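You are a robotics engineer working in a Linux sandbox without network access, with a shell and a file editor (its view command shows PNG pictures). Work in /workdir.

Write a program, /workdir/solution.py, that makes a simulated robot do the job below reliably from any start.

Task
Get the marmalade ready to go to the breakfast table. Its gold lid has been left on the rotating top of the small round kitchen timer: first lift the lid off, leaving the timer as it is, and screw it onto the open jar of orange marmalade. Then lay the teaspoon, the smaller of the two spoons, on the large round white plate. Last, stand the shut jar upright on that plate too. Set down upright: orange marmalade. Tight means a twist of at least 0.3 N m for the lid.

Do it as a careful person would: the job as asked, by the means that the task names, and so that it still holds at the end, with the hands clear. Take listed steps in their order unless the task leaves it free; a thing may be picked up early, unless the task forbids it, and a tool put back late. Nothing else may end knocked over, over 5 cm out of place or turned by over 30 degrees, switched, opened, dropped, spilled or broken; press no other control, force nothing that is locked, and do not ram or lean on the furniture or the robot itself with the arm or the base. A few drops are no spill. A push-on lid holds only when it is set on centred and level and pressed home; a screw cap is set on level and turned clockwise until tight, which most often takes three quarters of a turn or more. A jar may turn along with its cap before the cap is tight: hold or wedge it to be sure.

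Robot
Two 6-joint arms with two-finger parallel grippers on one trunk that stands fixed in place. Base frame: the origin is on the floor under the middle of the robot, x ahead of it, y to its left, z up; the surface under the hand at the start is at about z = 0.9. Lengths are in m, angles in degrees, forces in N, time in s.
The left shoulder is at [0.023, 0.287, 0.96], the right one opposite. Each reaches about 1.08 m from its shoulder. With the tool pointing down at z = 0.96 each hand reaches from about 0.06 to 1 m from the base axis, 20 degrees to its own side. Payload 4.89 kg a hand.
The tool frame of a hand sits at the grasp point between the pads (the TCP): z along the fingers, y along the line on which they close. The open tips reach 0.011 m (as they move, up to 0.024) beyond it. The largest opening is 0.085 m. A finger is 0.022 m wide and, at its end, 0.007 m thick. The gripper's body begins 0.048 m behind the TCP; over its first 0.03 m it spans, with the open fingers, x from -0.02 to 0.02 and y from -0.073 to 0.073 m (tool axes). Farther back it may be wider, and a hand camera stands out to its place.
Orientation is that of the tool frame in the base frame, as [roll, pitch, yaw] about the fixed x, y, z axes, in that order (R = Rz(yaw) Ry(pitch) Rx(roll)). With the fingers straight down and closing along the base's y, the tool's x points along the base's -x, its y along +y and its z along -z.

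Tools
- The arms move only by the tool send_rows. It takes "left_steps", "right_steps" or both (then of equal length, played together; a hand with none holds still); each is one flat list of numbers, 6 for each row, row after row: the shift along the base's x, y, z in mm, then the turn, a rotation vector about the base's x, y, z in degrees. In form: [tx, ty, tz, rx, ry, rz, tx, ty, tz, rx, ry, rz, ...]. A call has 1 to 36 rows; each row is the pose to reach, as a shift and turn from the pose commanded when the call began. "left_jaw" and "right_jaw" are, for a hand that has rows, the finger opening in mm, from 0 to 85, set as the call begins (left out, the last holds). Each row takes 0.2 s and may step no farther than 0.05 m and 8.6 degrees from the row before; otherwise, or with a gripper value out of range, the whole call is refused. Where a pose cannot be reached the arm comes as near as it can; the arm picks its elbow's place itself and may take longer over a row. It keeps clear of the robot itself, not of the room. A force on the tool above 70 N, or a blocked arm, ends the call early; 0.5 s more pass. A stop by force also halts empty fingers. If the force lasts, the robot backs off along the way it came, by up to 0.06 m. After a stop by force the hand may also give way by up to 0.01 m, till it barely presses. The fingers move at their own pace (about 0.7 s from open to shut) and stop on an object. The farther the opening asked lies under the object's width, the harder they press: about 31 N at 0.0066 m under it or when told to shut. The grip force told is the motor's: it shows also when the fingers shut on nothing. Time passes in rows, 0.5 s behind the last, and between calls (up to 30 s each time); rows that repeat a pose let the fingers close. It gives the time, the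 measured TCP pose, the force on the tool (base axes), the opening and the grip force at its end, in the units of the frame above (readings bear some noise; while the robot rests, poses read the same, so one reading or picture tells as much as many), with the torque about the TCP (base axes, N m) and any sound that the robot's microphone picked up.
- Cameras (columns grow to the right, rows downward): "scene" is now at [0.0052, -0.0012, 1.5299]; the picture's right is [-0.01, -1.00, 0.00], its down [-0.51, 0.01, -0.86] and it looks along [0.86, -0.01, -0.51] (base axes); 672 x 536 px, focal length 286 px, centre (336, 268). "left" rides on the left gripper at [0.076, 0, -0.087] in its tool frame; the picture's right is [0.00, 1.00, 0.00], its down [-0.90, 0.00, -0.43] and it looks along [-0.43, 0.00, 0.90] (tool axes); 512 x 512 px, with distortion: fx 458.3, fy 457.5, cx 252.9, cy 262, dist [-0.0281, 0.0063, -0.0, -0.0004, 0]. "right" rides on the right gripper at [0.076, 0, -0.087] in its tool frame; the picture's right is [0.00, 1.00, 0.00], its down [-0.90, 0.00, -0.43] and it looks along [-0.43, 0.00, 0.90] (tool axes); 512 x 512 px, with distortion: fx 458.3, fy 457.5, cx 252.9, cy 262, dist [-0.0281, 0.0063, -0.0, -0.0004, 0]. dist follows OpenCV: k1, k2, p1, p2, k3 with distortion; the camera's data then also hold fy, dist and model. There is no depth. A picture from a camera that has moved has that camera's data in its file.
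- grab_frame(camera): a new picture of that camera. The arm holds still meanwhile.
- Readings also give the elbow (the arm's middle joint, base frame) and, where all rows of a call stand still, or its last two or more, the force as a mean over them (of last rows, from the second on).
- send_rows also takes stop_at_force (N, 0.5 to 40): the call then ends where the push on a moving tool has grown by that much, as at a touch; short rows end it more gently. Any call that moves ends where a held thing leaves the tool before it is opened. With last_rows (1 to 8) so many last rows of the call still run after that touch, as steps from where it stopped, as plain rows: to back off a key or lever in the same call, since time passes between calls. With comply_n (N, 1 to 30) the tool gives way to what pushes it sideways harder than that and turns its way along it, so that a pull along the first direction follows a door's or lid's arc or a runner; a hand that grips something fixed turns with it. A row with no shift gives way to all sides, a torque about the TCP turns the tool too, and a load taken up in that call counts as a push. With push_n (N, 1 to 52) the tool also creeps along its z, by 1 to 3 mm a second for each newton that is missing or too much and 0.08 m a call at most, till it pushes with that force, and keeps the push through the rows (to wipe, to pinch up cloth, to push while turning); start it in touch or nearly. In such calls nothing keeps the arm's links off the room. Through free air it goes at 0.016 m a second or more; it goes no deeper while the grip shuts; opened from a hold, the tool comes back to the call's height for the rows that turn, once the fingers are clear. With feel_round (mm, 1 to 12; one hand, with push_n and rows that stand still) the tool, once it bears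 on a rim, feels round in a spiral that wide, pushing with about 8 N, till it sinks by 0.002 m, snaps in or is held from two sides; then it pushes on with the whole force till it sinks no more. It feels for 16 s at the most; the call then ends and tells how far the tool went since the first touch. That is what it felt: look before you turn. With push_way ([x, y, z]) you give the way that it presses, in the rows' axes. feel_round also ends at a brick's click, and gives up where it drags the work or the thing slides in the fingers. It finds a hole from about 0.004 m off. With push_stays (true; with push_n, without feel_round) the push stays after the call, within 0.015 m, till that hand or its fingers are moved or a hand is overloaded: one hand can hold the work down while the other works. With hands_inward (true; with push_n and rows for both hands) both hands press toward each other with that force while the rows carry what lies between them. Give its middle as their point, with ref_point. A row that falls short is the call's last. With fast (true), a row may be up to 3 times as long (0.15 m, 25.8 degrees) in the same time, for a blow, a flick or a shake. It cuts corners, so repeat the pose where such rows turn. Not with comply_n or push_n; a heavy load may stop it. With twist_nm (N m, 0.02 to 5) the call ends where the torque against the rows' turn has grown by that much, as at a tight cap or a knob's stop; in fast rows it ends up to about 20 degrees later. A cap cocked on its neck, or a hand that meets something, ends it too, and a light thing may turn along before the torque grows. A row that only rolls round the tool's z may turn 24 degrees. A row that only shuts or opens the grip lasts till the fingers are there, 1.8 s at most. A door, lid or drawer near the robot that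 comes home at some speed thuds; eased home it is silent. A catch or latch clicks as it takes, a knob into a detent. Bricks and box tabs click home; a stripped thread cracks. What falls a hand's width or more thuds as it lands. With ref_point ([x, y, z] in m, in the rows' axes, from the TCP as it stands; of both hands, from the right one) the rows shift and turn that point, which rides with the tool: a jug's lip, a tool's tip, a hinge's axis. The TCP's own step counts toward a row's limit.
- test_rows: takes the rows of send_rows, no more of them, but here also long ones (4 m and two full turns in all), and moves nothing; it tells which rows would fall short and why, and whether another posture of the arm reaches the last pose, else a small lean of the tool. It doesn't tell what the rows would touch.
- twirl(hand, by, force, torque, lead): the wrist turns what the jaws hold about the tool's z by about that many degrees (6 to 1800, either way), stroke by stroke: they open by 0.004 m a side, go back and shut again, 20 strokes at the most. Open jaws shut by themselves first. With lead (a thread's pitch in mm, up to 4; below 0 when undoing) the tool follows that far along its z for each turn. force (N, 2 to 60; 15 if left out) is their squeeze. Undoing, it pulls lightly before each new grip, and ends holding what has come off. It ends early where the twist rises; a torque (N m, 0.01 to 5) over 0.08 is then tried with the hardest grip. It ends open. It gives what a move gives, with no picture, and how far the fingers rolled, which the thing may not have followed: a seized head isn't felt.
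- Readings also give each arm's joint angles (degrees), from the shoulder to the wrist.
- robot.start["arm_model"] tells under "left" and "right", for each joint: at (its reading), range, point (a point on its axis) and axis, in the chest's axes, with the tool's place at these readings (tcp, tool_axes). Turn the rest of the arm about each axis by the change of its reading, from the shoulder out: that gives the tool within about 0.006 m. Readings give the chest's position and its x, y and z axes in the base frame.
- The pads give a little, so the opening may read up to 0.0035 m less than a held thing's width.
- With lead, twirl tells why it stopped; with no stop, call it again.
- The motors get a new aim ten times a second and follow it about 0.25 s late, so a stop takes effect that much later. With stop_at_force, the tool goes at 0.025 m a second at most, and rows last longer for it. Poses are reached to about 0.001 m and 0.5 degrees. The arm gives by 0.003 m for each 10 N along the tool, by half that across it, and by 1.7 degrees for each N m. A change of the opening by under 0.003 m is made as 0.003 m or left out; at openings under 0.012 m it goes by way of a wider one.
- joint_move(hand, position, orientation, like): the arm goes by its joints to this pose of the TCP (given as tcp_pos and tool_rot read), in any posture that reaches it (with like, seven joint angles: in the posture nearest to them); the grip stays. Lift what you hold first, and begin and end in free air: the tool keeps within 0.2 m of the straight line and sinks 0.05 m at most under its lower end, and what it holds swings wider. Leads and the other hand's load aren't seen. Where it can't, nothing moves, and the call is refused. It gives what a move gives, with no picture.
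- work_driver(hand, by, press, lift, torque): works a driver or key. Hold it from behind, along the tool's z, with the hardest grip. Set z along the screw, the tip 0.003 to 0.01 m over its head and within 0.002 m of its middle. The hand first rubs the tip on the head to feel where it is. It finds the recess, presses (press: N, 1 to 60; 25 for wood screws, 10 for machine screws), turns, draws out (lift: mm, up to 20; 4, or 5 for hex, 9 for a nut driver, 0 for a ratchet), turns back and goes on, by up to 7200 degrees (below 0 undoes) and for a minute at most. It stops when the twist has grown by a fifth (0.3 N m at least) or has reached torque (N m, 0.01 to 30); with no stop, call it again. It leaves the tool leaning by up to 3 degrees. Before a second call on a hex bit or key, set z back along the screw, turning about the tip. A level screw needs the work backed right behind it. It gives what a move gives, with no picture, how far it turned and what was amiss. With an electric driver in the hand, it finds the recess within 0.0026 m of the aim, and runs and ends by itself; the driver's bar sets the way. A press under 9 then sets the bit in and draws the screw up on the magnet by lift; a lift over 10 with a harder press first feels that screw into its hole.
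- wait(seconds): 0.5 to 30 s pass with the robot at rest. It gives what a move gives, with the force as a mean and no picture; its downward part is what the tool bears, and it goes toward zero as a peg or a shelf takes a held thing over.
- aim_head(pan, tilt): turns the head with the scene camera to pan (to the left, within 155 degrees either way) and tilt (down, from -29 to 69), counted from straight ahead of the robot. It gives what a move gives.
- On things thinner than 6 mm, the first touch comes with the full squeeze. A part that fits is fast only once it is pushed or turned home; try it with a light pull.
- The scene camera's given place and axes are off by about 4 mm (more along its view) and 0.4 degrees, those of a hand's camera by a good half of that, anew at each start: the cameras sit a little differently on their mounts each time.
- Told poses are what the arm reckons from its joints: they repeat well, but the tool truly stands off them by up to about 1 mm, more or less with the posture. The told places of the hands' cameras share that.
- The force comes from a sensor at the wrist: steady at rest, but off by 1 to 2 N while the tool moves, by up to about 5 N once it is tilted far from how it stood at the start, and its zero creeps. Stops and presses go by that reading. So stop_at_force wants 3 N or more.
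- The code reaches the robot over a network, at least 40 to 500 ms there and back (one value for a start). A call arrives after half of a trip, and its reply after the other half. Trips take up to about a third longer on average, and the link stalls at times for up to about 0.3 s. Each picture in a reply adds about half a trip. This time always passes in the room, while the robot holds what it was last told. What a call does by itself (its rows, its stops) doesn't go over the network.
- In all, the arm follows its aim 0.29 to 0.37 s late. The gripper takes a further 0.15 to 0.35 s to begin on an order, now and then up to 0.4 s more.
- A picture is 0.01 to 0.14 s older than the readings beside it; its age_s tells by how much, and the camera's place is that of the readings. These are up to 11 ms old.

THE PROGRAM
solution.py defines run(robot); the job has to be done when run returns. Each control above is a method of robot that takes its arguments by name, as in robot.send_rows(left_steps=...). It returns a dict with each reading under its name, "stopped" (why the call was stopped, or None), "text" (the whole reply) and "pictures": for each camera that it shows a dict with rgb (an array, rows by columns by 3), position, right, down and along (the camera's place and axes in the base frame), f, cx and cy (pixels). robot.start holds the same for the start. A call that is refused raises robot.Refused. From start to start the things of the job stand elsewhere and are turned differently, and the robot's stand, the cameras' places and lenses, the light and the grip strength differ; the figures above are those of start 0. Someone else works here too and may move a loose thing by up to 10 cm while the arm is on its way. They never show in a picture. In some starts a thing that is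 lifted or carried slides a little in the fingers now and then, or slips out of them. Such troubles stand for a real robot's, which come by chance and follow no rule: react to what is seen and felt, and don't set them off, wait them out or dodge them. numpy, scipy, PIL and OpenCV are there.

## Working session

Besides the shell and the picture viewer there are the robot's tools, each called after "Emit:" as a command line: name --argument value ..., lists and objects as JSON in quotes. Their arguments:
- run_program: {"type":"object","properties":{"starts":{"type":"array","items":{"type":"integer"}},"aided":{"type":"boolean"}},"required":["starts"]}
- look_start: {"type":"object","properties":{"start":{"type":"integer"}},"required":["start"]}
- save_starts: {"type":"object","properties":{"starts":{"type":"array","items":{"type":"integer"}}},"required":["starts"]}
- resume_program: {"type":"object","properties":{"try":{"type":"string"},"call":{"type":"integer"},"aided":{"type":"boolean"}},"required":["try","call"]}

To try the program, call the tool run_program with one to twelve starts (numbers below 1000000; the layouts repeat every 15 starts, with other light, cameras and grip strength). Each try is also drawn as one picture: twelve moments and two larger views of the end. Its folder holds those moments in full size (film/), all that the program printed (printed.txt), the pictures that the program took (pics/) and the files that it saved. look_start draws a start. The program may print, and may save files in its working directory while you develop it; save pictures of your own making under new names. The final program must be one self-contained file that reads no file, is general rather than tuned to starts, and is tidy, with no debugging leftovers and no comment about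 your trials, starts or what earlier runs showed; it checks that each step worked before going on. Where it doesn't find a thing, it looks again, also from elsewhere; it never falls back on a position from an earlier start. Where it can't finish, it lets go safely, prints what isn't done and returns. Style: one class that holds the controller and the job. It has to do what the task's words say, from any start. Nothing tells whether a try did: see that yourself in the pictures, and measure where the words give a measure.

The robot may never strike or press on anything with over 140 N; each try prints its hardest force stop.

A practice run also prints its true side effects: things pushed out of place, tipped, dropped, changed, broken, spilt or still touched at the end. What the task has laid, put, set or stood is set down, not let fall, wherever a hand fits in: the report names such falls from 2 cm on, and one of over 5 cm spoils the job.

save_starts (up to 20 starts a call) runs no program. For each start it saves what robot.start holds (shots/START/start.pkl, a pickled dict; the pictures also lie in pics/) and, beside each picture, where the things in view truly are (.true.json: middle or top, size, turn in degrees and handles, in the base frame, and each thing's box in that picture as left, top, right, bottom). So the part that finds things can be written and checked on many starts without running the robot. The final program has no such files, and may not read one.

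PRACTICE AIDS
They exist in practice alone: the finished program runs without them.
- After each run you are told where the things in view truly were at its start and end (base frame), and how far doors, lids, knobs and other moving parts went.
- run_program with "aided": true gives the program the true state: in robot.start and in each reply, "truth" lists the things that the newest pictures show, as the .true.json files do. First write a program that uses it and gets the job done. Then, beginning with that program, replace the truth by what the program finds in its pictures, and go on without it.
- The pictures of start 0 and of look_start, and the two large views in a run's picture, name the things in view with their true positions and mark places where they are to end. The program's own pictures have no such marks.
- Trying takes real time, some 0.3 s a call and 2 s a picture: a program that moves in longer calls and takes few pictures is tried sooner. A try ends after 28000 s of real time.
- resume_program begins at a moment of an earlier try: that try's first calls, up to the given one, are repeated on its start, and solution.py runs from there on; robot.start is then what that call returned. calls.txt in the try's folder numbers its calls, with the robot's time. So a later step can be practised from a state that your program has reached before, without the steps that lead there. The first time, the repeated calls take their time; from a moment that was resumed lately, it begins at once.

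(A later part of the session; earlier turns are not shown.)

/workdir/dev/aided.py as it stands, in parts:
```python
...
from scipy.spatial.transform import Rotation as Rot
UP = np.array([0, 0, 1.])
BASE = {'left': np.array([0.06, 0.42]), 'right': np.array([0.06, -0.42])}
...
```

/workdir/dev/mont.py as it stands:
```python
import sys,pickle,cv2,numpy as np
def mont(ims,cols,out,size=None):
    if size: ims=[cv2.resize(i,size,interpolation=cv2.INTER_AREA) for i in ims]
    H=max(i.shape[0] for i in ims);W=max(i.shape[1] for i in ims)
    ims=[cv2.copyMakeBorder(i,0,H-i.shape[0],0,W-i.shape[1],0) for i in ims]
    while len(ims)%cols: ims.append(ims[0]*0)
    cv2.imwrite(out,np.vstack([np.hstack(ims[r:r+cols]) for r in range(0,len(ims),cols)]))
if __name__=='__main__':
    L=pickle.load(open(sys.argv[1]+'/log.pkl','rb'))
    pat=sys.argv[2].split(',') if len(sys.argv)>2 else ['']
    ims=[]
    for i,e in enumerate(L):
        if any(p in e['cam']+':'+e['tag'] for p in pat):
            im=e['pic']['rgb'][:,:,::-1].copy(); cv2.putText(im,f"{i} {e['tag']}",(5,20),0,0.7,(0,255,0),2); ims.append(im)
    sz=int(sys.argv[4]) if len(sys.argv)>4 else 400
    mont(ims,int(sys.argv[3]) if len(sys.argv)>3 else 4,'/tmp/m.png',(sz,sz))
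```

Emit:
run_program --starts '[1]' --aided true

```text
start 1: the program ran to its end; ended at 217 s after 129 calls; force stops 0; side effects: none; picture: runs/008_start1/film.png
truly, at the start (base frame, m): orange marmalade jar middle [0.596, 0.056, 0.951], turned -51.0 degrees; teaspoon middle [0.609, -0.226, 0.907], turned -115.0 degrees; dinner plate middle [0.807, 0.04, 0.912], turned 90.0 degrees; kitchen timer middle [0.659, 0.302, 0.917], turned -100.0 degrees; lid middle [0.659, 0.302, 0.964], turned -100.0 degrees; dial middle [0.659, 0.302, 0.948], turned to 0.0 degrees (shut 0.0, open 355.0); mug middle [0.79, -0.27, 0.947], turned -125.0 degrees; tumbler middle [0.65, -0.47, 0.946], turned -90.0 degrees
truly, at the end (base frame, m): orange marmalade jar middle [0.882, 0.057, 0.958], turned -40.0 degrees; teaspoon middle [0.837, 0.007, 0.914], turned 139.0 degrees; dinner plate middle [0.866, 0.041, 0.912], turned 89.0 degrees; kitchen timer middle [0.659, 0.302, 0.917], turned -100.0 degrees; tumbler middle [0.65, -0.47, 0.946], turned -90.0 degrees; dial middle [0.659, 0.302, 0.948], turned to 0.0 degrees (shut 0.0, open 355.0); mug middle [0.79, -0.27, 0.947], turned -125.0 degrees; dish brush middle [0.78, -0.5, 0.92], turned -82.0 degrees
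truly, parts that move: dial turns from 0 (shut) to 355 (open) degrees: 0 at the start, 0 to 0 on the way, 0 at the end; cutlery drawer slides from 0 (shut) to 400 (open) mm: 0 at the start, 0 to 0 on the way, 0 at the end; kettle switch turns from 0 (shut) to 14 (open) degrees: 0 at the start, 0 to 0 on the way, 0 at the end; utensil drawer slides from 0 (shut) to 400 (open) mm: 0 at the start, 0 to 0 on the way, 0 at the end; kettle lid turns from 0 (shut) to 82 (open) degrees: -0 at the start, -0 to -0 on the way, -0 at the end; food cupboard door turns from 0 (shut) to 100 (open) degrees: 0 at the start, 0 to 0 on the way, 0 at the end
1] rel [  0.   0. -16.] yaw -100.0 tilt 0 w 0.0612 F [-0.1, 0.1, 0.2]
lidup t 54.2 tcp [0.6589 0.3018 1.0446] rel [  0.   0. -17.] yaw -100.0 tilt 0 w 0.0612 F [-0.3, 0.5, -0.8]
lidover t 57.4 tcp [0.5949 0.0559 1.045 ] rel [  0.   0. -16.] yaw -95.0 tilt 0 w 0.0605 F [-0.1, 0.7, -0.4]
lidon t 62.0 tcp [0.5952 0.0561 1.0186] rel [ -0.  -0. -17.] yaw -95.0 tilt 0 w 0.0605 F [0.0, 0.2, 0.9]
loose t 65.5 tcp [0.5948 0.0558 1.0798] rel [  0.   0. -78.] yaw -95.0 tilt 0 w 0.0768 F [-0.6, 0.1, -0.6]
turn [(60, 0.06), (120, 0.07), (180, 0.07), (195, 0.06), (210, 0.07), (225, 0.06), (240, 0.07), (255, 0.3), (259, 0.38), (263, 0.45), (267, 0.55)] [0.5948, 0.0551, 1.0161]
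tight t 89.1 tcp [0.5948 0.0551 1.0161] rel [  0.  -0. -16.] yaw 1.0 tilt 0 w 0.0608 F [2.1, -1.3, 5.1]
tight t 89.1 tcp [0.5954 0.0538 0.9388] rel [-0.  1. 13.] yaw -52.0 tilt 0 w 0.0712 F [-2.8, 5.6, 1.4]
spat t 131.5 tcp [ 0.612  -0.2187  0.9252] rel [ -3.  -7. -18.] yaw -115.0 tilt 0 w 0.0296 F [0.4, 0.2, 0.2]
STOP 134.9 stopped in row 4 (right hand): the held thing left the tool; the commanded pose is now the measured one
spup t 134.9 tcp [ 0.612  -0.2188  0.9699] rel [  5.   5. -63.] yaw -117.0 tilt 13 w 0.0 F [0.4, 0.0, -0.2]
MOVED dinner plate [0.807, 0.04, 0.912] [0.866, 0.041, 0.912]
spover lean 0 t 139.0 tcp [ 7.845e-01 -8.000e-04  9.697e-01] rel [-167. -213.  -63.] yaw -117.0 tilt 13 w 0.0 F [0.3, 0.5, 0.7]
spat t 152.9 tcp [ 0.6206 -0.2068  0.9252] rel [ -4.  -7. -18.] yaw -117.0 tilt 13 w 0.03 F [0.3, -0.1, 0.3]
spup t 156.5 tcp [ 0.6209 -0.2073  0.9702] rel [ -4.  -7. -18.] yaw -118.0 tilt 7 w 0.0072 F [0.1, 0.1, -0.4]
spover lean 4 t 160.7 tcp [8.425e-01 7.000e-04 9.697e-01] rel [ -6.   6. -18.] yaw 138.0 tilt 11 w 0.0072 F [-0.4, -0.6, -0.1]
spdown t 165.5 tcp [8.426e-01 7.000e-04 9.328e-01] rel [ -6.   6. -18.] yaw 138.0 tilt 11 w 0.0072 F [-0.4, 0.4, 0.8]
SHORT ['right hand out of reach, approached as far as the arm can: row 8 (row 8: joint 3 at its end (1 is at the shoulder); short by 0.021 m and 7.0 degrees)']
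[0.837, 0.007, 0.914] [-0.029 -0.034]
jardeep t 192.5 tcp [0.5943 0.0568 0.966 ] rel [  1.  -1. -15.] yaw -51.0 tilt 0 w 0.0848 F [-1.2, -0.1, 1.0]
jarup t 196.7 tcp [0.5943 0.057  1.0015] rel [  2.  -1. -16.] yaw -51.0 tilt 0 w 0.0696 F [-0.4, 0.3, -4.9]
jarover t 201.2 tcp [0.8803 0.0577 1.0015] rel [  2.  -1. -16.] yaw -40.0 tilt 1 w 0.0696 F [-0.5, 0.2, -4.7]
jardown t 206.1 tcp [0.8802 0.0576 0.9733] rel [  2.  -1. -15.] yaw -40.0 tilt 0 w 0.0696 F [-0.7, 0.0, -1.9]
```

```bash
cd /workdir; python3 - <<'E'
s=open('dev/aided.py').read()
s=s.replace("UP = np.array","import builtins\n_f=open('trace.txt','w')\ndef print(*a): builtins.print(*a,file=_f,flush=True)\nUP = np.array",1)
open('dev/aided.py','w').write(s)
E
cp dev/aided.py solution.py; du -sh runs/008_start1; df -h . | tail -1
```

```text
60M	runs/008_start1
/dev/vda        252G  1.6G   80G   2% /
```

Emit:
run_program --starts '[2,3,4,5,6,7,8,9,10,11,12,14]' --aided true

```text
start 2: the program ran to its end; ended at 240 s after 129 calls; force stops 0; side effects: none; picture: runs/009_start2/film.png
truly, at the start (base frame, m): orange marmalade jar middle [0.576, -0.028, 0.951], turned -76.0 degrees; teaspoon middle [0.632, -0.275, 0.907], turned -179.0 degrees; dinner plate middle [0.85, 0.01, 0.912], turned -90.0 degrees; kitchen timer middle [0.709, 0.227, 0.917], turned 62.0 degrees; lid middle [0.709, 0.227, 0.964], turned 62.0 degrees; dial middle [0.709, 0.227, 0.948], turned to 0.0 degrees (shut 0.0, open 355.0); mug middle [0.84, -0.32, 0.947], turned -125.0 degrees; tumbler middle [0.7, -0.52, 0.946], turned -90.0 degrees
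truly, at the end (base frame, m): orange marmalade jar middle [0.865, 0.026, 0.958], turned -59.0 degrees; teaspoon middle [0.821, -0.025, 0.915], turned 136.0 degrees; dinner plate middle [0.85, 0.01, 0.912], turned -90.0 degrees; kitchen timer middle [0.709, 0.227, 0.917], turned 62.0 degrees; dial middle [0.709, 0.227, 0.948], turned to 0.1 degrees (shut 0.0, open 355.0); tumbler middle [0.7, -0.52, 0.946], turned -90.0 degrees
truly, parts that move: dial turns from 0 (shut) to 355 (open) degrees: 0 at the start, 0 to 0.1 on the way, 0.1 at the end; cutlery drawer slides from 0 (shut) to 400 (open) mm: 0 at the start, 0 to 0 on the way, 0 at the end; utensil drawer slides from 0 (shut) to 400 (open) mm: 0 at the start, 0 to 0 on the way, 0 at the end; kettle lid turns from 0 (shut) to 82 (open) degrees: -0 at the start, -0 to -0 on the way, -0 at the end; kettle switch turns from 0 (shut) to 14 (open) degrees: 0 at the start, 0 to 0 on the way, 0 at the end; food cupboard door turns from 0 (shut) to 100 (open) degrees: 0 at the start, 0 to 0 on the way, 0 at the end

start 3: the program ran to its end; ended at 189 s after 115 calls; force stops 0; side effects: dinner plate was pushed out of place; picture: runs/009_start3/film.png
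truly, at the start (base frame, m): orange marmalade jar middle [0.555, -0.029, 0.951], turned 153.0 degrees; teaspoon middle [0.597, -0.22, 0.907], turned 46.0 degrees; dinner plate middle [0.8, 0.01, 0.912], turned -90.0 degrees; kitchen timer middle [0.54, 0.231, 0.917], turned -23.0 degrees; lid middle [0.54, 0.231, 0.964], turned -23.0 degrees; dial middle [0.54, 0.231, 0.948], turned to 0.0 degrees (shut 0.0, open 355.0); cereal bowl middle [0.865, 0.265, 0.934], turned -90.0 degrees
truly, at the end (base frame, m): orange marmalade jar middle [0.809, 0.027, 0.951], turned 167.0 degrees; teaspoon middle [0.941, -0.012, 0.913], turned -61.0 degrees; dinner plate middle [0.978, 0.01, 0.912], turned -109.0 degrees; kitchen timer middle [0.54, 0.231, 0.917], turned -23.0 degrees; dial middle [0.54, 0.231, 0.948], turned to -0.0 degrees (shut 0.0, open 355.0); tumbler middle [0.65, -0.52, 0.946], turned -90.0 degrees; mug middle [0.79, -0.32, 0.947], turned -125.0 degrees
truly, parts that move: dial turns from 0 (shut) to 355 (open) degrees: 0 at the start, 0 to 0 on the way, -0 at the end; cutlery drawer slides from 0 (shut) to 400 (open) mm: 0 at the start, 0 to 0 on the way, 0 at the end; kettle switch turns from 0 (shut) to 14 (open) degrees: 0 at the start, 0 to 0 on the way, 0 at the end; utensil drawer slides from 0 (shut) to 400 (open) mm: 0 at the start, 0 to 0 on the way, 0 at the end; kettle lid turns from 0 (shut) to 82 (open) degrees: -0 at the start, -0 to -0 on the way, -0 at the end; food cupboard door turns from 0 (shut) to 100 (open) degrees: 0 at the start, 0 to 0 on the way, 0 at the end

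start 4: the program ran to its end; ended at 184 s after 114 calls; force stops 0; side effects: none; picture: runs/009_start4/film.png
truly, at the start (base frame, m): orange marmalade jar middle [0.594, -0.023, 0.951], turned 14.0 degrees; teaspoon middle [0.57, -0.265, 0.907], turned 134.0 degrees; dinner plate middle [0.85, -0.04, 0.912], turned -90.0 degrees; kitchen timer middle [0.675, 0.235, 0.917], turned 143.0 degrees; lid middle [0.675, 0.235, 0.964], turned 143.0 degrees; dial middle [0.675, 0.235, 0.948], turned to 0.0 degrees (shut 0.0, open 355.0); cereal bowl middle [0.915, 0.215, 0.934], turned -90.0 degrees; cutlery drawer middle [0.709, 0.15, 0.754], slid to 0.0 (shut 0.0, open 0.4); spoon middle [0.855, 0.335, 0.909], turned -16.0 degrees
truly, at the end (base frame, m): orange marmalade jar middle [0.867, -0.026, 0.958], turned 26.0 degrees; teaspoon middle [0.82, -0.07, 0.913], turned 136.0 degrees; dinner plate middle [0.85, -0.04, 0.912], turned -90.0 degrees; kitchen timer middle [0.675, 0.235, 0.917], turned 143.0 degrees; dial middle [0.675, 0.235, 0.948], turned to 0.0 degrees (shut 0.0, open 355.0); tumbler middle [0.7, -0.57, 0.946], turned -90.0 degrees
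truly, parts that move: dial turns from 0 (shut) to 355 (open) degrees: 0 at the start, 0 to 0 on the way, 0 at the end; cutlery drawer slides from 0 (shut) to 400 (open) mm: 0 at the start, 0 to 0 on the way, 0 at the end; utensil drawer slides from 0 (shut) to 400 (open) mm: 0 at the start, 0 to 0 on the way, 0 at the end; kettle lid turns from 0 (shut) to 82 (open) degrees: -0 at the start, -0 to -0 on the way, -0 at the end; kettle switch turns from 0 (shut) to 14 (open) degrees: 0 at the start, 0 to 0 on the way, 0 at the end; food cupboard door turns from 0 (shut) to 100 (open) degrees: 0 at the start, 0 to 0 on the way, 0 at the end

start 5: the program ran to its end; ended at 156 s after 96 calls; force stops 0; side effects: none; picture: runs/009_start5/film.png
truly, at the start (base frame, m): orange marmalade jar middle [0.484, -0.084, 0.951], turned -122.0 degrees; teaspoon middle [0.566, -0.103, 0.907], turned -90.0 degrees; dinner plate middle [0.75, -0.04, 0.912], turned -90.0 degrees; kitchen timer middle [0.493, 0.117, 0.917], turned -146.0 degrees; lid middle [0.493, 0.117, 0.964], turned -146.0 degrees; dial middle [0.493, 0.117, 0.948], turned to 0.0 degrees (shut 0.0, open 355.0); mug middle [0.74, -0.37, 0.947], turned -125.0 degrees; cereal bowl middle [0.815, 0.215, 0.934], turned -90.0 degrees; spoon middle [0.755, 0.335, 0.909], turned -16.0 degrees; fork middle [0.775, 0.425, 0.911], turned 18.0 degrees; cutlery drawer middle [0.609, 0.15, 0.754], slid to 0.0 (shut 0.0, open 0.4); tumbler middle [0.6, -0.57, 0.946], turned -90.0 degrees
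truly, at the end (base frame, m): orange marmalade jar middle [0.772, -0.035, 0.958], turned -103.0 degrees; teaspoon middle [0.566, -0.103, 0.907], turned -90.0 degrees; dinner plate middle [0.75, -0.04, 0.912], turned -90.0 degrees; kitchen timer middle [0.492, 0.117, 0.917], turned -146.0 degrees; dial middle [0.492, 0.117, 0.948], turned to 0.0 degrees (shut 0.0, open 355.0); tumbler middle [0.6, -0.57, 0.946], turned -90.0 degrees; mug middle [0.74, -0.37, 0.947], turned -125.0 degrees; spoon middle [0.755, 0.335, 0.909], turned -16.0 degrees
truly, parts that move: dial turns from 0 (shut) to 355 (open) degrees: 0 at the start, 0 to 0 on the way, 0 at the end; cutlery drawer slides from 0 (shut) to 400 (open) mm: 0 at the start, 0 to 0 on the way, 0 at the end; utensil drawer slides from 0 (shut) to 400 (open) mm: 0 at the start, 0 to 0 on the way, 0 at the end; kettle lid turns from 0 (shut) to 82 (open) degrees: -0 at the start, -0 to -0 on the way, -0 at the end; kettle switch turns from 0 (shut) to 14 (open) degrees: 0 at the start, 0 to 0 on the way, 0 at the end

start 6: the program ran to its end; ended at 336 s after 190 calls; force stops 0; side effects: jam broken; spilled 206 ml or g; something was spilt; picture: runs/009_start6/film.png
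truly, at the start (base frame, m): orange marmalade jar middle [0.572, 0.012, 0.951], turned -131.0 degrees; teaspoon middle [0.646, -0.27, 0.907], turned 118.0 degrees; dinner plate middle [0.85, 0.01, 0.912], turned -90.0 degrees; kitchen timer middle [0.719, 0.273, 0.917], turned -64.0 degrees; lid middle [0.719, 0.273, 0.964], turned -65.0 degrees; dial middle [0.719, 0.273, 0.948], turned to 0.0 degrees (shut 0.0, open 355.0)
truly, at the end (base frame, m): orange marmalade jar middle [8.109, -8.852, -59.949], turned -60.0 degrees; teaspoon middle [0.82, -0.024, 0.915], turned 136.0 degrees; dinner plate middle [0.85, 0.01, 0.912], turned -90.0 degrees; kitchen timer middle [0.718, 0.273, 0.917], turned -64.0 degrees; tumbler middle [0.7, -0.52, 0.946], turned -90.0 degrees
truly, parts that move: dial turns from 0 (shut) to 355 (open) degrees: 0 at the start, 0 to 0 on the way, -0 at the end; cutlery drawer slides from 0 (shut) to 400 (open) mm: 0 at the start, 0 to 0 on the way, 0 at the end; utensil drawer slides from 0 (shut) to 400 (open) mm: 0 at the start, 0 to 0 on the way, 0 at the end; kettle lid turns from 0 (shut) to 82 (open) degrees: -0 at the start, -0 to -0 on the way, -0 at the end; kettle switch turns from 0 (shut) to 14 (open) degrees: 0 at the start, 0 to 0 on the way, 0 at the end; food cupboard door turns from 0 (shut) to 100 (open) degrees: 0 at the start, 0 to 0 on the way, 0 at the end

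start 7: the program ran to its end; ended at 183 s after 114 calls; force stops 0; side effects: none; picture: runs/009_start7/film.png
truly, at the start (base frame, m): orange marmalade jar middle [0.471, 0.079, 0.951], turned 73.0 degrees; teaspoon middle [0.481, -0.085, 0.907], turned 40.0 degrees; dinner plate middle [0.717, -0.017, 0.912], turned 87.0 degrees; kitchen timer middle [0.609, 0.324, 0.917], turned 60.0 degrees; lid middle [0.609, 0.324, 0.964], turned 60.0 degrees; dial middle [0.609, 0.324, 0.948], turned to 0.0 degrees (shut 0.0, open 355.0); mug middle [0.74, -0.27, 0.947], turned -125.0 degrees; spoon middle [0.755, 0.435, 0.909], turned -16.0 degrees; cereal bowl middle [0.815, 0.315, 0.934], turned -90.0 degrees; tumbler middle [0.6, -0.47, 0.946], turned -90.0 degrees; fork middle [0.775, 0.525, 0.911], turned 18.0 degrees; cutlery drawer middle [0.609, 0.25, 0.754], slid to 0.0 (shut 0.0, open 0.4)
truly, at the end (base frame, m): orange marmalade jar middle [0.734, 0.0, 0.958], turned 81.0 degrees; teaspoon middle [0.69, -0.049, 0.913], turned -42.0 degrees; dinner plate middle [0.717, -0.017, 0.912], turned 87.0 degrees; kitchen timer middle [0.609, 0.324, 0.917], turned 61.0 degrees; dial middle [0.609, 0.324, 0.948], turned to 0.0 degrees (shut 0.0, open 355.0); tumbler middle [0.6, -0.47, 0.946], turned -90.0 degrees; mug middle [0.74, -0.27, 0.947], turned -125.0 degrees; dish brush middle [0.73, -0.5, 0.92], turned -82.0 degrees; spoon middle [0.755, 0.435, 0.909], turned -16.0 degrees
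truly, parts that move: dial turns from 0 (shut) to 355 (open) degrees: 0 at the start, 0 to 0 on the way, 0 at the end; cutlery drawer slides from 0 (shut) to 400 (open) mm: 0 at the start, 0 to 0 on the way, 0 at the end; utensil drawer slides from 0 (shut) to 400 (open) mm: 0 at the start, 0 to 0 on the way, 0 at the end; kettle lid turns from 0 (shut) to 82 (open) degrees: -0 at the start, -0 to -0 on the way, -0 at the end; kettle switch turns from 0 (shut) to 14 (open) degrees: 0 at the start, 0 to 0 on the way, 0 at the end

start 8: the program ran to its end; ended at 215 s after 114 calls; force stops 0; side effects: none; picture: runs/009_start8/film.png
truly, at the start (base frame, m): orange marmalade jar middle [0.585, 0.029, 0.951], turned -118.0 degrees; teaspoon middle [0.697, -0.206, 0.907], turned 119.0 degrees; dinner plate middle [0.85, 0.06, 0.912], turned -90.0 degrees; kitchen timer middle [0.756, 0.274, 0.917], turned 95.0 degrees; lid middle [0.756, 0.274, 0.964], turned 95.0 degrees; dial middle [0.756, 0.274, 0.948], turned to 0.0 degrees (shut 0.0, open 355.0); mug middle [0.84, -0.27, 0.947], turned -125.0 degrees; tumbler middle [0.7, -0.47, 0.946], turned -90.0 degrees
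truly, at the end (base frame, m): orange marmalade jar middle [0.866, 0.076, 0.958], turned -103.0 degrees; teaspoon middle [0.82, 0.028, 0.913], turned 138.0 degrees; dinner plate middle [0.85, 0.06, 0.912], turned -90.0 degrees; kitchen timer middle [0.756, 0.274, 0.917], turned 95.0 degrees; tumbler middle [0.7, -0.47, 0.946], turned -90.0 degrees; dial middle [0.756, 0.274, 0.948], turned to 0.1 degrees (shut 0.0, open 355.0)
truly, parts that move: dial turns from 0 (shut) to 355 (open) degrees: 0 at the start, 0 to 0.1 on the way, 0.1 at the end; cutlery drawer slides from 0 (shut) to 400 (open) mm: 0 at the start, 0 to 0 on the way, 0 at the end; kettle switch turns from 0 (shut) to 14 (open) degrees: 0 at the start, 0 to 0 on the way, 0 at the end; utensil drawer slides from 0 (shut) to 400 (open) mm: 0 at the start, 0 to 0 on the way, 0 at the end; kettle lid turns from 0 (shut) to 82 (open) degrees: -0 at the start, -0 to -0 on the way, -0 at the end

start 9: the program ran to its end; ended at 227 s after 148 calls; force stops 0; side effects: jam tipped; picture: runs/009_start9/film.png
truly, at the start (base frame, m): orange marmalade jar middle [0.545, 0.013, 0.951], turned -72.0 degrees; teaspoon middle [0.538, -0.17, 0.907], turned -80.0 degrees; dinner plate middle [0.788, -0.048, 0.912], turned 5.0 degrees; kitchen timer middle [0.68, 0.225, 0.917], turned 75.0 degrees; lid middle [0.68, 0.225, 0.964], turned 75.0 degrees; dial middle [0.68, 0.225, 0.948], turned to 0.0 degrees (shut 0.0, open 355.0); mug middle [0.79, -0.32, 0.947], turned -125.0 degrees; tumbler middle [0.65, -0.52, 0.946], turned -90.0 degrees; cutlery drawer middle [0.659, 0.2, 0.754], slid to 0.0 (shut 0.0, open 0.4); cereal bowl middle [0.865, 0.265, 0.934], turned -90.0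 degrees; dish brush middle [0.78, -0.55, 0.92], turned -82.0 degrees; spoon middle [0.805, 0.385, 0.909], turned -16.0 degrees; kettle switch middle [0.953, -0.276, 0.938], turned to 0.0 degrees (shut 0.0, open 14.0); mug middle [0.95, -0.418, 0.947], turned -90.0 degrees
truly, at the end (base frame, m): orange marmalade jar middle [0.576, 0.043, 0.936], turned 89.0 degrees; teaspoon middle [0.758, -0.079, 0.913], turned 138.0 degrees; dinner plate middle [0.788, -0.048, 0.912], turned 5.0 degrees; kitchen timer middle [0.679, 0.225, 0.917], turned 75.0 degrees; tumbler middle [0.65, -0.52, 0.946], turned -90.0 degrees; dial middle [0.679, 0.225, 0.948], turned to 0.0 degrees (shut 0.0, open 355.0); lid middle [0.528, 0.044, 0.936], turned -91.0 degrees; mug middle [0.79, -0.32, 0.947], turned -125.0 degrees
truly, parts that move: dial turns from 0 (shut) to 355 (open) degrees: 0 at the start, 0 to 0 on the way, 0 at the end; cutlery drawer slides from 0 (shut) to 400 (open) mm: 0 at the start, 0 to 0 on the way, 0 at the end; kettle switch turns from 0 (shut) to 14 (open) degrees: 0 at the start, 0 to 0 on the way, 0 at the end; utensil drawer slides from 0 (shut) to 400 (open) mm: 0 at the start, 0 to 0 on the way, 0 at the end; kettle lid turns from 0 (shut) to 82 (open) degrees: -0 at the start, -0 to -0 on the way, -0 at the end; food cupboard door turns from 0 (shut) to 100 (open) degrees: 0 at the start, 0 to 0 on the way, 0 at the end

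start 10: the program ran to its end; ended at 211 s after 129 calls; force stops 0; side effects: none; picture: runs/009_start10/film.png
truly, at the start (base frame, m): orange marmalade jar middle [0.499, 0.128, 0.951], turned 5.0 degrees; teaspoon middle [0.45, -0.196, 0.907], turned -69.0 degrees; dinner plate middle [0.75, 0.06, 0.912], turned -90.0 degrees; kitchen timer middle [0.44, 0.299, 0.917], turned -82.0 degrees; lid middle [0.44, 0.299, 0.964], turned -82.0 degrees; dial middle [0.44, 0.299, 0.948], turned to 0.0 degrees (shut 0.0, open 355.0); mug middle [0.74, -0.27, 0.947], turned -125.0 degrees; tumbler middle [0.6, -0.47, 0.946], turned -90.0 degrees; cereal bowl middle [0.815, 0.315, 0.934], turned -90.0 degrees; spoon middle [0.755, 0.435, 0.909], turned -16.0 degrees
truly, at the end (base frame, m): orange marmalade jar middle [0.764, 0.078, 0.958], turned 14.0 degrees; teaspoon middle [0.724, 0.023, 0.914], turned 147.0 degrees; dinner plate middle [0.75, 0.06, 0.912], turned -90.0 degrees; kitchen timer middle [0.44, 0.299, 0.917], turned -82.0 degrees; dial middle [0.44, 0.299, 0.948], turned to 0.0 degrees (shut 0.0, open 355.0); tumbler middle [0.6, -0.47, 0.946], turned -90.0 degrees; mug middle [0.74, -0.27, 0.947], turned -125.0 degrees; dish brush middle [0.73, -0.5, 0.92], turned -82.0 degrees; spoon middle [0.755, 0.435, 0.909], turned -16.0 degrees
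truly, parts that move: dial turns from 0 (shut) to 355 (open) degrees: 0 at the start, 0 to 0 on the way, 0 at the end; cutlery drawer slides from 0 (shut) to 400 (open) mm: 0 at the start, 0 to 0 on the way, 0 at the end; utensil drawer slides from 0 (shut) to 400 (open) mm: 0 at the start, 0 to 0 on the way, 0 at the end; kettle lid turns from 0 (shut) to 82 (open) degrees: -0 at the start, -0 to -0 on the way, -0 at the end; kettle switch turns from 0 (shut) to 14 (open) degrees: 0 at the start, 0 to 0 on the way, 0 at the end; food cupboard door turns from 0 (shut) to 100 (open) degrees: 0 at the start, 0 to 0 on the way, 0 at the end

start 11: the program ran to its end; ended at 210 s after 129 calls; force stops 0; side effects: none; picture: runs/009_start11/film.png
truly, at the start (base frame, m): orange marmalade jar middle [0.577, 0.009, 0.951], turned -8.0 degrees; teaspoon middle [0.556, -0.243, 0.907], turned 75.0 degrees; dinner plate middle [0.8, 0.01, 0.912], turned -90.0 degrees; kitchen timer middle [0.493, 0.21, 0.917], turned -141.0 degrees; lid middle [0.493, 0.21, 0.964], turned -141.0 degrees; dial middle [0.493, 0.21, 0.948], turned to 0.0 degrees (shut 0.0, open 355.0); mug middle [0.79, -0.32, 0.947], turned -125.0 degrees; tumbler middle [0.65, -0.52, 0.946], turned -90.0 degrees; cereal bowl middle [0.865, 0.265, 0.934], turned -90.0 degrees; kettle switch middle [0.953, -0.276, 0.938], turned to 0.0 degrees (shut 0.0, open 14.0)
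truly, at the end (base frame, m): orange marmalade jar middle [0.815, 0.026, 0.958], turned 5.0 degrees; teaspoon middle [0.77, -0.025, 0.915], turned 138.0 degrees; dinner plate middle [0.8, 0.01, 0.912], turned -90.0 degrees; kitchen timer middle [0.492, 0.21, 0.917], turned -141.0 degrees; dial middle [0.492, 0.21, 0.948], turned to 0.0 degrees (shut 0.0, open 355.0); tumbler middle [0.65, -0.52, 0.946], turned -90.0 degrees; mug middle [0.79, -0.32, 0.947], turned -125.0 degrees
truly, parts that move: dial turns from 0 (shut) to 355 (open) degrees: 0 at the start, 0 to 0 on the way, 0 at the end; kettle switch turns from 0 (shut) to 14 (open) degrees: 0 at the start, 0 to 0 on the way, 0 at the end; cutlery drawer slides from 0 (shut) to 400 (open) mm: 0 at the start, 0 to 0 on the way, 0 at the end; utensil drawer slides from 0 (shut) to 400 (open) mm: 0 at the start, 0 to 0 on the way, 0 at the end; kettle lid turns from 0 (shut) to 82 (open) degrees: -0 at the start, -0 to -0 on the way, -0 at the end; food cupboard door turns from 0 (shut) to 100 (open) degrees: 0 at the start, 0 to 0 on the way, 0 at the end

start 12: the program ran to its end; ended at 212 s after 114 calls; force stops 0; side effects: none; picture: runs/009_start12/film.png
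truly, at the start (base frame, m): orange marmalade jar middle [0.576, 0.048, 0.951], turned -15.0 degrees; teaspoon middle [0.796, -0.164, 0.907], turned 8.0 degrees; dinner plate middle [0.852, 0.021, 0.912], turned 91.0 degrees; kitchen timer middle [0.619, 0.174, 0.917], turned 120.0 degrees; lid middle [0.619, 0.174, 0.964], turned 120.0 degrees; dial middle [0.619, 0.174, 0.948], turned to 0.0 degrees (shut 0.0, open 355.0); tumbler middle [0.7, -0.52, 0.946], turned -90.0 degrees; mug middle [0.84, -0.32, 0.947], turned -125.0 degrees
truly, at the end (base frame, m): orange marmalade jar middle [0.868, 0.037, 0.958], turned -3.0 degrees; teaspoon middle [0.824, -0.012, 0.913], turned -42.0 degrees; dinner plate middle [0.852, 0.021, 0.912], turned 91.0 degrees; kitchen timer middle [0.619, 0.174, 0.917], turned 120.0 degrees; dial middle [0.619, 0.174, 0.948], turned to 0.0 degrees (shut 0.0, open 355.0); tumbler middle [0.7, -0.52, 0.946], turned -90.0 degrees
truly, parts that move: dial turns from 0 (shut) to 355 (open) degrees: 0 at the start, 0 to 0 on the way, 0 at the end; cutlery drawer slides from 0 (shut) to 400 (open) mm: 0 at the start, 0 to 0 on the way, 0 at the end; utensil drawer slides from 0 (shut) to 400 (open) mm: 0 at the start, 0 to 0 on the way, 0 at the end; kettle lid turns from 0 (shut) to 82 (open) degrees: -0 at the start, -0 to -0 on the way, -0 at the end; kettle switch turns from 0 (shut) to 14 (open) degrees: 0 at the start, 0 to 0 on the way, 0 at the end

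start 14: the program ran to its end; ended at 295 s after 175 calls; force stops 0; side effects: none; picture: runs/009_start14/film.png
truly, at the start (base frame, m): orange marmalade jar middle [0.573, 0.029, 0.951], turned 114.0 degrees; teaspoon middle [0.612, -0.234, 0.907], turned -72.0 degrees; dinner plate middle [0.876, 0.026, 0.912], turned 180.0 degrees; kitchen timer middle [0.792, 0.261, 0.917], turned -170.0 degrees; lid middle [0.792, 0.261, 0.964], turned -170.0 degrees; dial middle [0.792, 0.261, 0.948], turned to 0.0 degrees (shut 0.0, open 355.0); tumbler middle [0.7, -0.52, 0.946], turned -90.0 degrees; mug middle [0.84, -0.32, 0.947], turned -125.0 degrees
truly, at the end (base frame, m): orange marmalade jar middle [0.671, 0.002, 0.951], turned 0.0 degrees; teaspoon middle [0.922, 0.002, 0.913], turned 137.0 degrees; dinner plate middle [0.948, 0.033, 0.912], turned 178.0 degrees; kitchen timer middle [0.792, 0.261, 0.917], turned -170.0 degrees; tumbler middle [0.7, -0.52, 0.946], turned -90.0 degrees; mug middle [0.84, -0.32, 0.947], turned -125.0 degrees; lid middle [0.671, 0.002, 1.0], turned 177.0 degrees
truly, parts that move: dial turns from 0 (shut) to 355 (open) degrees: 0 at the start, 0 to 0 on the way, 0 at the end; cutlery drawer slides from 0 (shut) to 400 (open) mm: 0 at the start, 0 to 0 on the way, 0 at the end; utensil drawer slides from 0 (shut) to 400 (open) mm: 0 at the start, 0 to 0 on the way, 0 at the end; kettle lid turns from 0 (shut) to 82 (open) degrees: -0 at the start, -0 to -0 on the way, -0 at the end; kettle switch turns from 0 (shut) to 14 (open) degrees: 0 at the start, 0 to 0 on the way, 0 at the end; food cupboard door turns from 0 (shut) to 100 (open) degrees: 0 at the start, 0 to 0 on the way, 0 at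 the end
```

```bash
cd /workdir
for i in 2 3 4 5 6 7 8 9 10 11 12 14; do echo "== $i"; grep -E "MOVED|STOP|jar in" runs/009_start$i/trace.txt | cut -c1-130; done; for i in 3 6 9; do echo "== $i"; grep -E "^(jar|lid)" runs/009_start$i/trace.txt | cut -c1-130|head -14; done
```

```text
== 2
== 3
STOP 170.0 stopped in row 5 (left hand): the held thing left the tool; the commanded pose is now the measured one
MOVED dinner plate [0.8, 0.01, 0.912] [0.978, 0.01, 0.912]
== 4
== 5
jar in the way
== 6
STOP 222.4 stopped in row 5 (left hand): the held thing left the tool; the commanded pose is now the measured one
MOVED orange marmalade jar [0.645 0.031] [0.605 0.034] shut
MOVED orange marmalade jar [0.605 0.034] [0.565 0.033] shut
MOVED orange marmalade jar [0.565 0.033] [0.526 0.031] shut
== 7
== 8
== 9
STOP 168.2 stopped in row 9 (left hand): the held thing left the tool; the commanded pose is now the measured one
STOP 184.6 stopped in row 4 (left hand): the held thing left the tool; the commanded pose is now the measured one
STOP 204.8 stopped in row 3 (left hand): the held thing left the tool; the commanded pose is now the measured one
== 10
== 11
== 12
== 14
MOVED dinner plate [0.876, 0.026, 0.912] [0.948, 0.033, 0.912]
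STOP 162.2 stopped in row 4 (right hand): the held thing left the tool; the commanded pose is now the measured one
== 3
lidat t 48.4 tcp [0.5404 0.2311 0.9803] rel [ -0.  -0. -16.] yaw -23.0 tilt 0 w 0.0763 F [0.6, 0.3, 1.0]
lidgrip t 50.9 tcp [0.5403 0.2311 0.9805] rel [ -0.  -0. -17.] yaw -23.0 tilt 0 w 0.0612 F [0.6, 0.4, 0.8]
lidup t 53.1 tcp [0.54   0.2309 1.0451] rel [  0.   0. -17.] yaw -23.0 tilt 0 w 0.0612 F [0.6, 0.4, -0.6]
lidover t 56.2 tcp [ 0.5543 -0.0289  1.0453] rel [  1.   1. -16.] yaw -22.0 tilt 2 w 0.0612 F [0.1, 0.3, 0.3]
lidon t 60.5 tcp [ 0.5546 -0.0295  1.0193] rel [  0.   0. -16.] yaw -22.0 tilt 0 w 0.0612 F [-0.4, 1.1, 1.7]
jardeep t 166.1 tcp [ 0.5535 -0.0279  0.9661] rel [  2.  -1. -15.] yaw 153.0 tilt 0 w 0.0851 F [-0.8, 2.4, 1.4]
jarup t 170.0 tcp [ 0.5537 -0.0282  1.0014] rel [ -1.   1. -50.] yaw 151.0 tilt 0 w 0.0609 F [-1.3, 2.3, -0.3]
jarover t 174.2 tcp [0.8127 0.0268 1.0023] rel [ -2.   0. -50.] yaw 167.0 tilt 2 w 0.0609 F [-5.9, 0.3, 0.4]
jardown t 176.0 tcp [0.8128 0.0265 1.0023] rel [ -2.   1. -50.] yaw 167.0 tilt 2 w 0.0609 F [-5.6, 1.1, -0.1]
== 6
lidat t 55.1 tcp [0.7189 0.2732 0.9798] rel [  0.  -0. -16.] yaw -65.0 tilt 0 w 0.0764 F [0.1, 0.1, 0.7]
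lidgrip t 57.9 tcp [0.7191 0.2732 0.9801] rel [ -1.  -0. -16.] yaw -64.0 tilt 0 w 0.0601 F [0.0, 0.0, 1.1]
lidup t 60.7 tcp [0.7188 0.2732 1.0447] rel [ -1.  -0. -17.] yaw -64.0 tilt 0 w 0.0601 F [-0.3, 0.0, -0.1]
lidover t 64.6 tcp [0.5714 0.0122 1.0451] rel [ -0.  -0. -16.] yaw -64.0 tilt 0 w 0.0601 F [0.0, 0.6, 0.7]
lidon t 70.0 tcp [0.5723 0.0119 1.019 ] rel [ -0.   0. -17.] yaw -64.0 tilt 0 w 0.0601 F [-0.2, -0.1, 1.1]
jardeep t 214.6 tcp [0.5713 0.0143 0.9659] rel [  1.  -2. -15.] yaw -131.0 tilt 0 w 0.0853 F [-0.7, -0.6, 1.6]
jarup t 219.3 tcp [0.5715 0.0137 1.0017] rel [  1.  -1. -15.] yaw -131.0 tilt 0 w 0.0716 F [0.0, -0.7, -5.0]
jarover t 222.4 tcp [0.6615 0.0186 1.0025] rel [-17.  12. -50.] yaw -87.0 tilt 1 w 0.058 F [-1.3, -1.5, 0.5]
jardeep t 243.6 tcp [0.5264 0.0309 0.9657] rel [  7583.  -8883. -60915.] yaw -60.0 tilt 10 w 0.0853 F [-0.2, -0.8, 0.4]
jarup t 248.4 tcp [0.5262 0.0312 1.0022] rel [  7583.  -8883. -60951.] yaw -60.0 tilt 10 w 0.0 F [0.6, -0.9, -0.6]
jarover t 253.7 tcp [0.8653 0.0264 1.0016] rel [  7244.  -8878. -60951.] yaw -60.0 tilt 10 w 0.0 F [0.1, -1.1, 0.0]
jardeep t 280.8 tcp [ 0.9038 -0.0289  0.9628] rel [  7205.  -8823. -60912.] yaw -60.0 tilt 10 w 0.0848 F [0.7, -2.2, 0.5]
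jarup t 285.7 tcp [ 0.9036 -0.0291  0.9983] rel [  7205.  -8823. -60947.] yaw -60.0 tilt 10 w 0.0 F [1.6, -2.6, -0.7]
jarover t 319.5 tcp [-0.0155  1.1166  0.9953] rel [  8124.  -9969. -60944.] yaw -60.0 tilt 10 w 0.0 F [0.9, -2.1, -0.5]
== 9
lidat t 46.1 tcp [0.6795 0.2251 0.9799] rel [  1.  -0. -16.] yaw 75.0 tilt 0 w 0.0763 F [0.1, 0.0, 0.6]
lidgrip t 48.4 tcp [0.6796 0.225  0.9802] rel [ -1.   0. -16.] yaw 75.0 tilt 0 w 0.0612 F [0.1, -0.1, 0.7]
lidup t 50.4 tcp [0.6796 0.225  1.0451] rel [ -1.   0. -16.] yaw 75.0 tilt 0 w 0.0612 F [0.1, 0.0, 0.1]
lidover t 53.5 tcp [0.5446 0.0129 1.0454] rel [ -1.   0. -16.] yaw 75.0 tilt 0 w 0.0612 F [0.1, -0.1, 0.6]
lidon t 57.5 tcp [0.5453 0.0135 1.0191] rel [ -0.  -1. -16.] yaw 75.0 tilt 0 w 0.0612 F [-0.4, 0.5, 1.7]
jardeep t 161.7 tcp [0.5431 0.0142 0.966 ] rel [  2.  -1. -15.] yaw -72.0 tilt 0 w 0.0848 F [0.0, 0.2, 2.3]
jarup t 165.5 tcp [0.5432 0.0144 1.0015] rel [  2.  -2. -15.] yaw -72.0 tilt 0 w 0.0716 F [0.1, 0.6, -3.8]
jarover t 168.2 tcp [ 0.6984 -0.0135  1.0014] rel [-137.   68.  -65.] yaw 105.0 tilt 90 w 0.0252 F [0.0, 0.0, 0.4]
jardeep t 180.8 tcp [0.5639 0.0391 0.971 ] rel [  2.  -3. -35.] yaw 102.0 tilt 90 w 0.0852 F [0.3, 0.4, 0.6]
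jarup t 184.6 tcp [0.5635 0.0398 1.0064] rel [  9.  -3. -71.] yaw 96.0 tilt 90 w 0.0435 F [-0.5, 0.3, 1.4]
jarover t 188.4 tcp [ 0.8031 -0.0321  1.0016] rel [-230.   69.  -67.] yaw 96.0 tilt 90 w 0.0 F [-0.1, -0.3, 0.8]
jardeep t 201.4 tcp [0.5727 0.0377 0.9674] rel [  0.  -1. -32.] yaw 96.0 tilt 90 w 0.0852 F [0.3, -0.6, 1.4]
jarup t 204.8 tcp [0.573  0.0376 1.0001] rel [  3.   5. -64.] yaw 89.0 tilt 90 w 0.0053 F [-0.2, 0.0, 0.3]
jarover t 208.7 tcp [ 0.8033 -0.0322  1.0014] rel [-227.   75.  -65.] yaw 89.0 tilt 90 w 0.0 F [0.4, 0.2, 1.1]
```

```bash
cd /workdir
cat > dev/data.py <<'E'
import pickle,glob,numpy as np,cv2,sys,os
sys.path.insert(0,'/workdir/dev')
from mont import mont
def load(tags,cam=None,pat='00[89]_*'):
    out=[]
    for d in sorted(glob.glob(f'/workdir/runs/{pat}')):
        if not os.path.exists(d+'/log.pkl'): continue
        for i,e in enumerate(pickle.load(open(d+'/log.pkl','rb'))):
            if (tags is None or e['tag'] in tags) and (cam is None or e['cam']==cam): e['run']=d.split('/')[-1]; e['i']=i; out.append(e)
    return out
def project(pic, pts):
    d=np.asarray(pts,float)-pic['position']; z=np.maximum(d@pic['along'],1e-3); x=d@pic['right']/z; y=d@pic['down']/z
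    if 'dist' in pic:
        k1,k2,p1,p2,k3=pic['dist']; r=np.minimum(x*x+y*y,2); k=1+r*(k1+r*(k2+r*k3))
        x,y=x*k+2*p1*x*y+p2*(r+2*x*x),y*k+p1*(r+2*y*y)+2*p2*x*y
    return np.stack([pic['f']*x+pic['cx'],pic.get('fy',pic['f'])*y+pic['cy']],-1)
E
python3 - <<'E'
import sys; sys.path.insert(0,'/workdir/dev')
from data import *
ims=[]
for tags,name,z in ((['jar-90','jar0','jar90','jarheld'],'orange marmalade jar',1.003),(['lid0','lid90'],'lid',0.971)):
    D=load(tags); acc=0
    for e in D:
        pic=e['pic']; c=np.array(e['truth'][name]['centre'][:2]); a=np.radians(e['now']['left_tool_rot'][2]-180)
        u=np.array([np.cos(a),np.sin(a)]); v=np.array([-u[1],u[0]])
        g=np.arange(-200,200)*0.00025; P=c+g[:,None,None]*u+g[None,:,None]*v
        uv=project(pic,np.dstack([P,np.full(P.shape[:2],z)])).astype(np.float32)
        im=cv2.remap(pic['rgb'][:,:,::-1],uv[...,0],uv[...,1],cv2.INTER_CUBIC)
        ims.append(cv2.resize(im,(240,240),interpolation=cv2.INTER_AREA))
    print(len(D))
mont(ims[0:52:2][:24]+ims[52:][::3][:8],8,'/tmp/m.png')
E
```

```text
52
26
```

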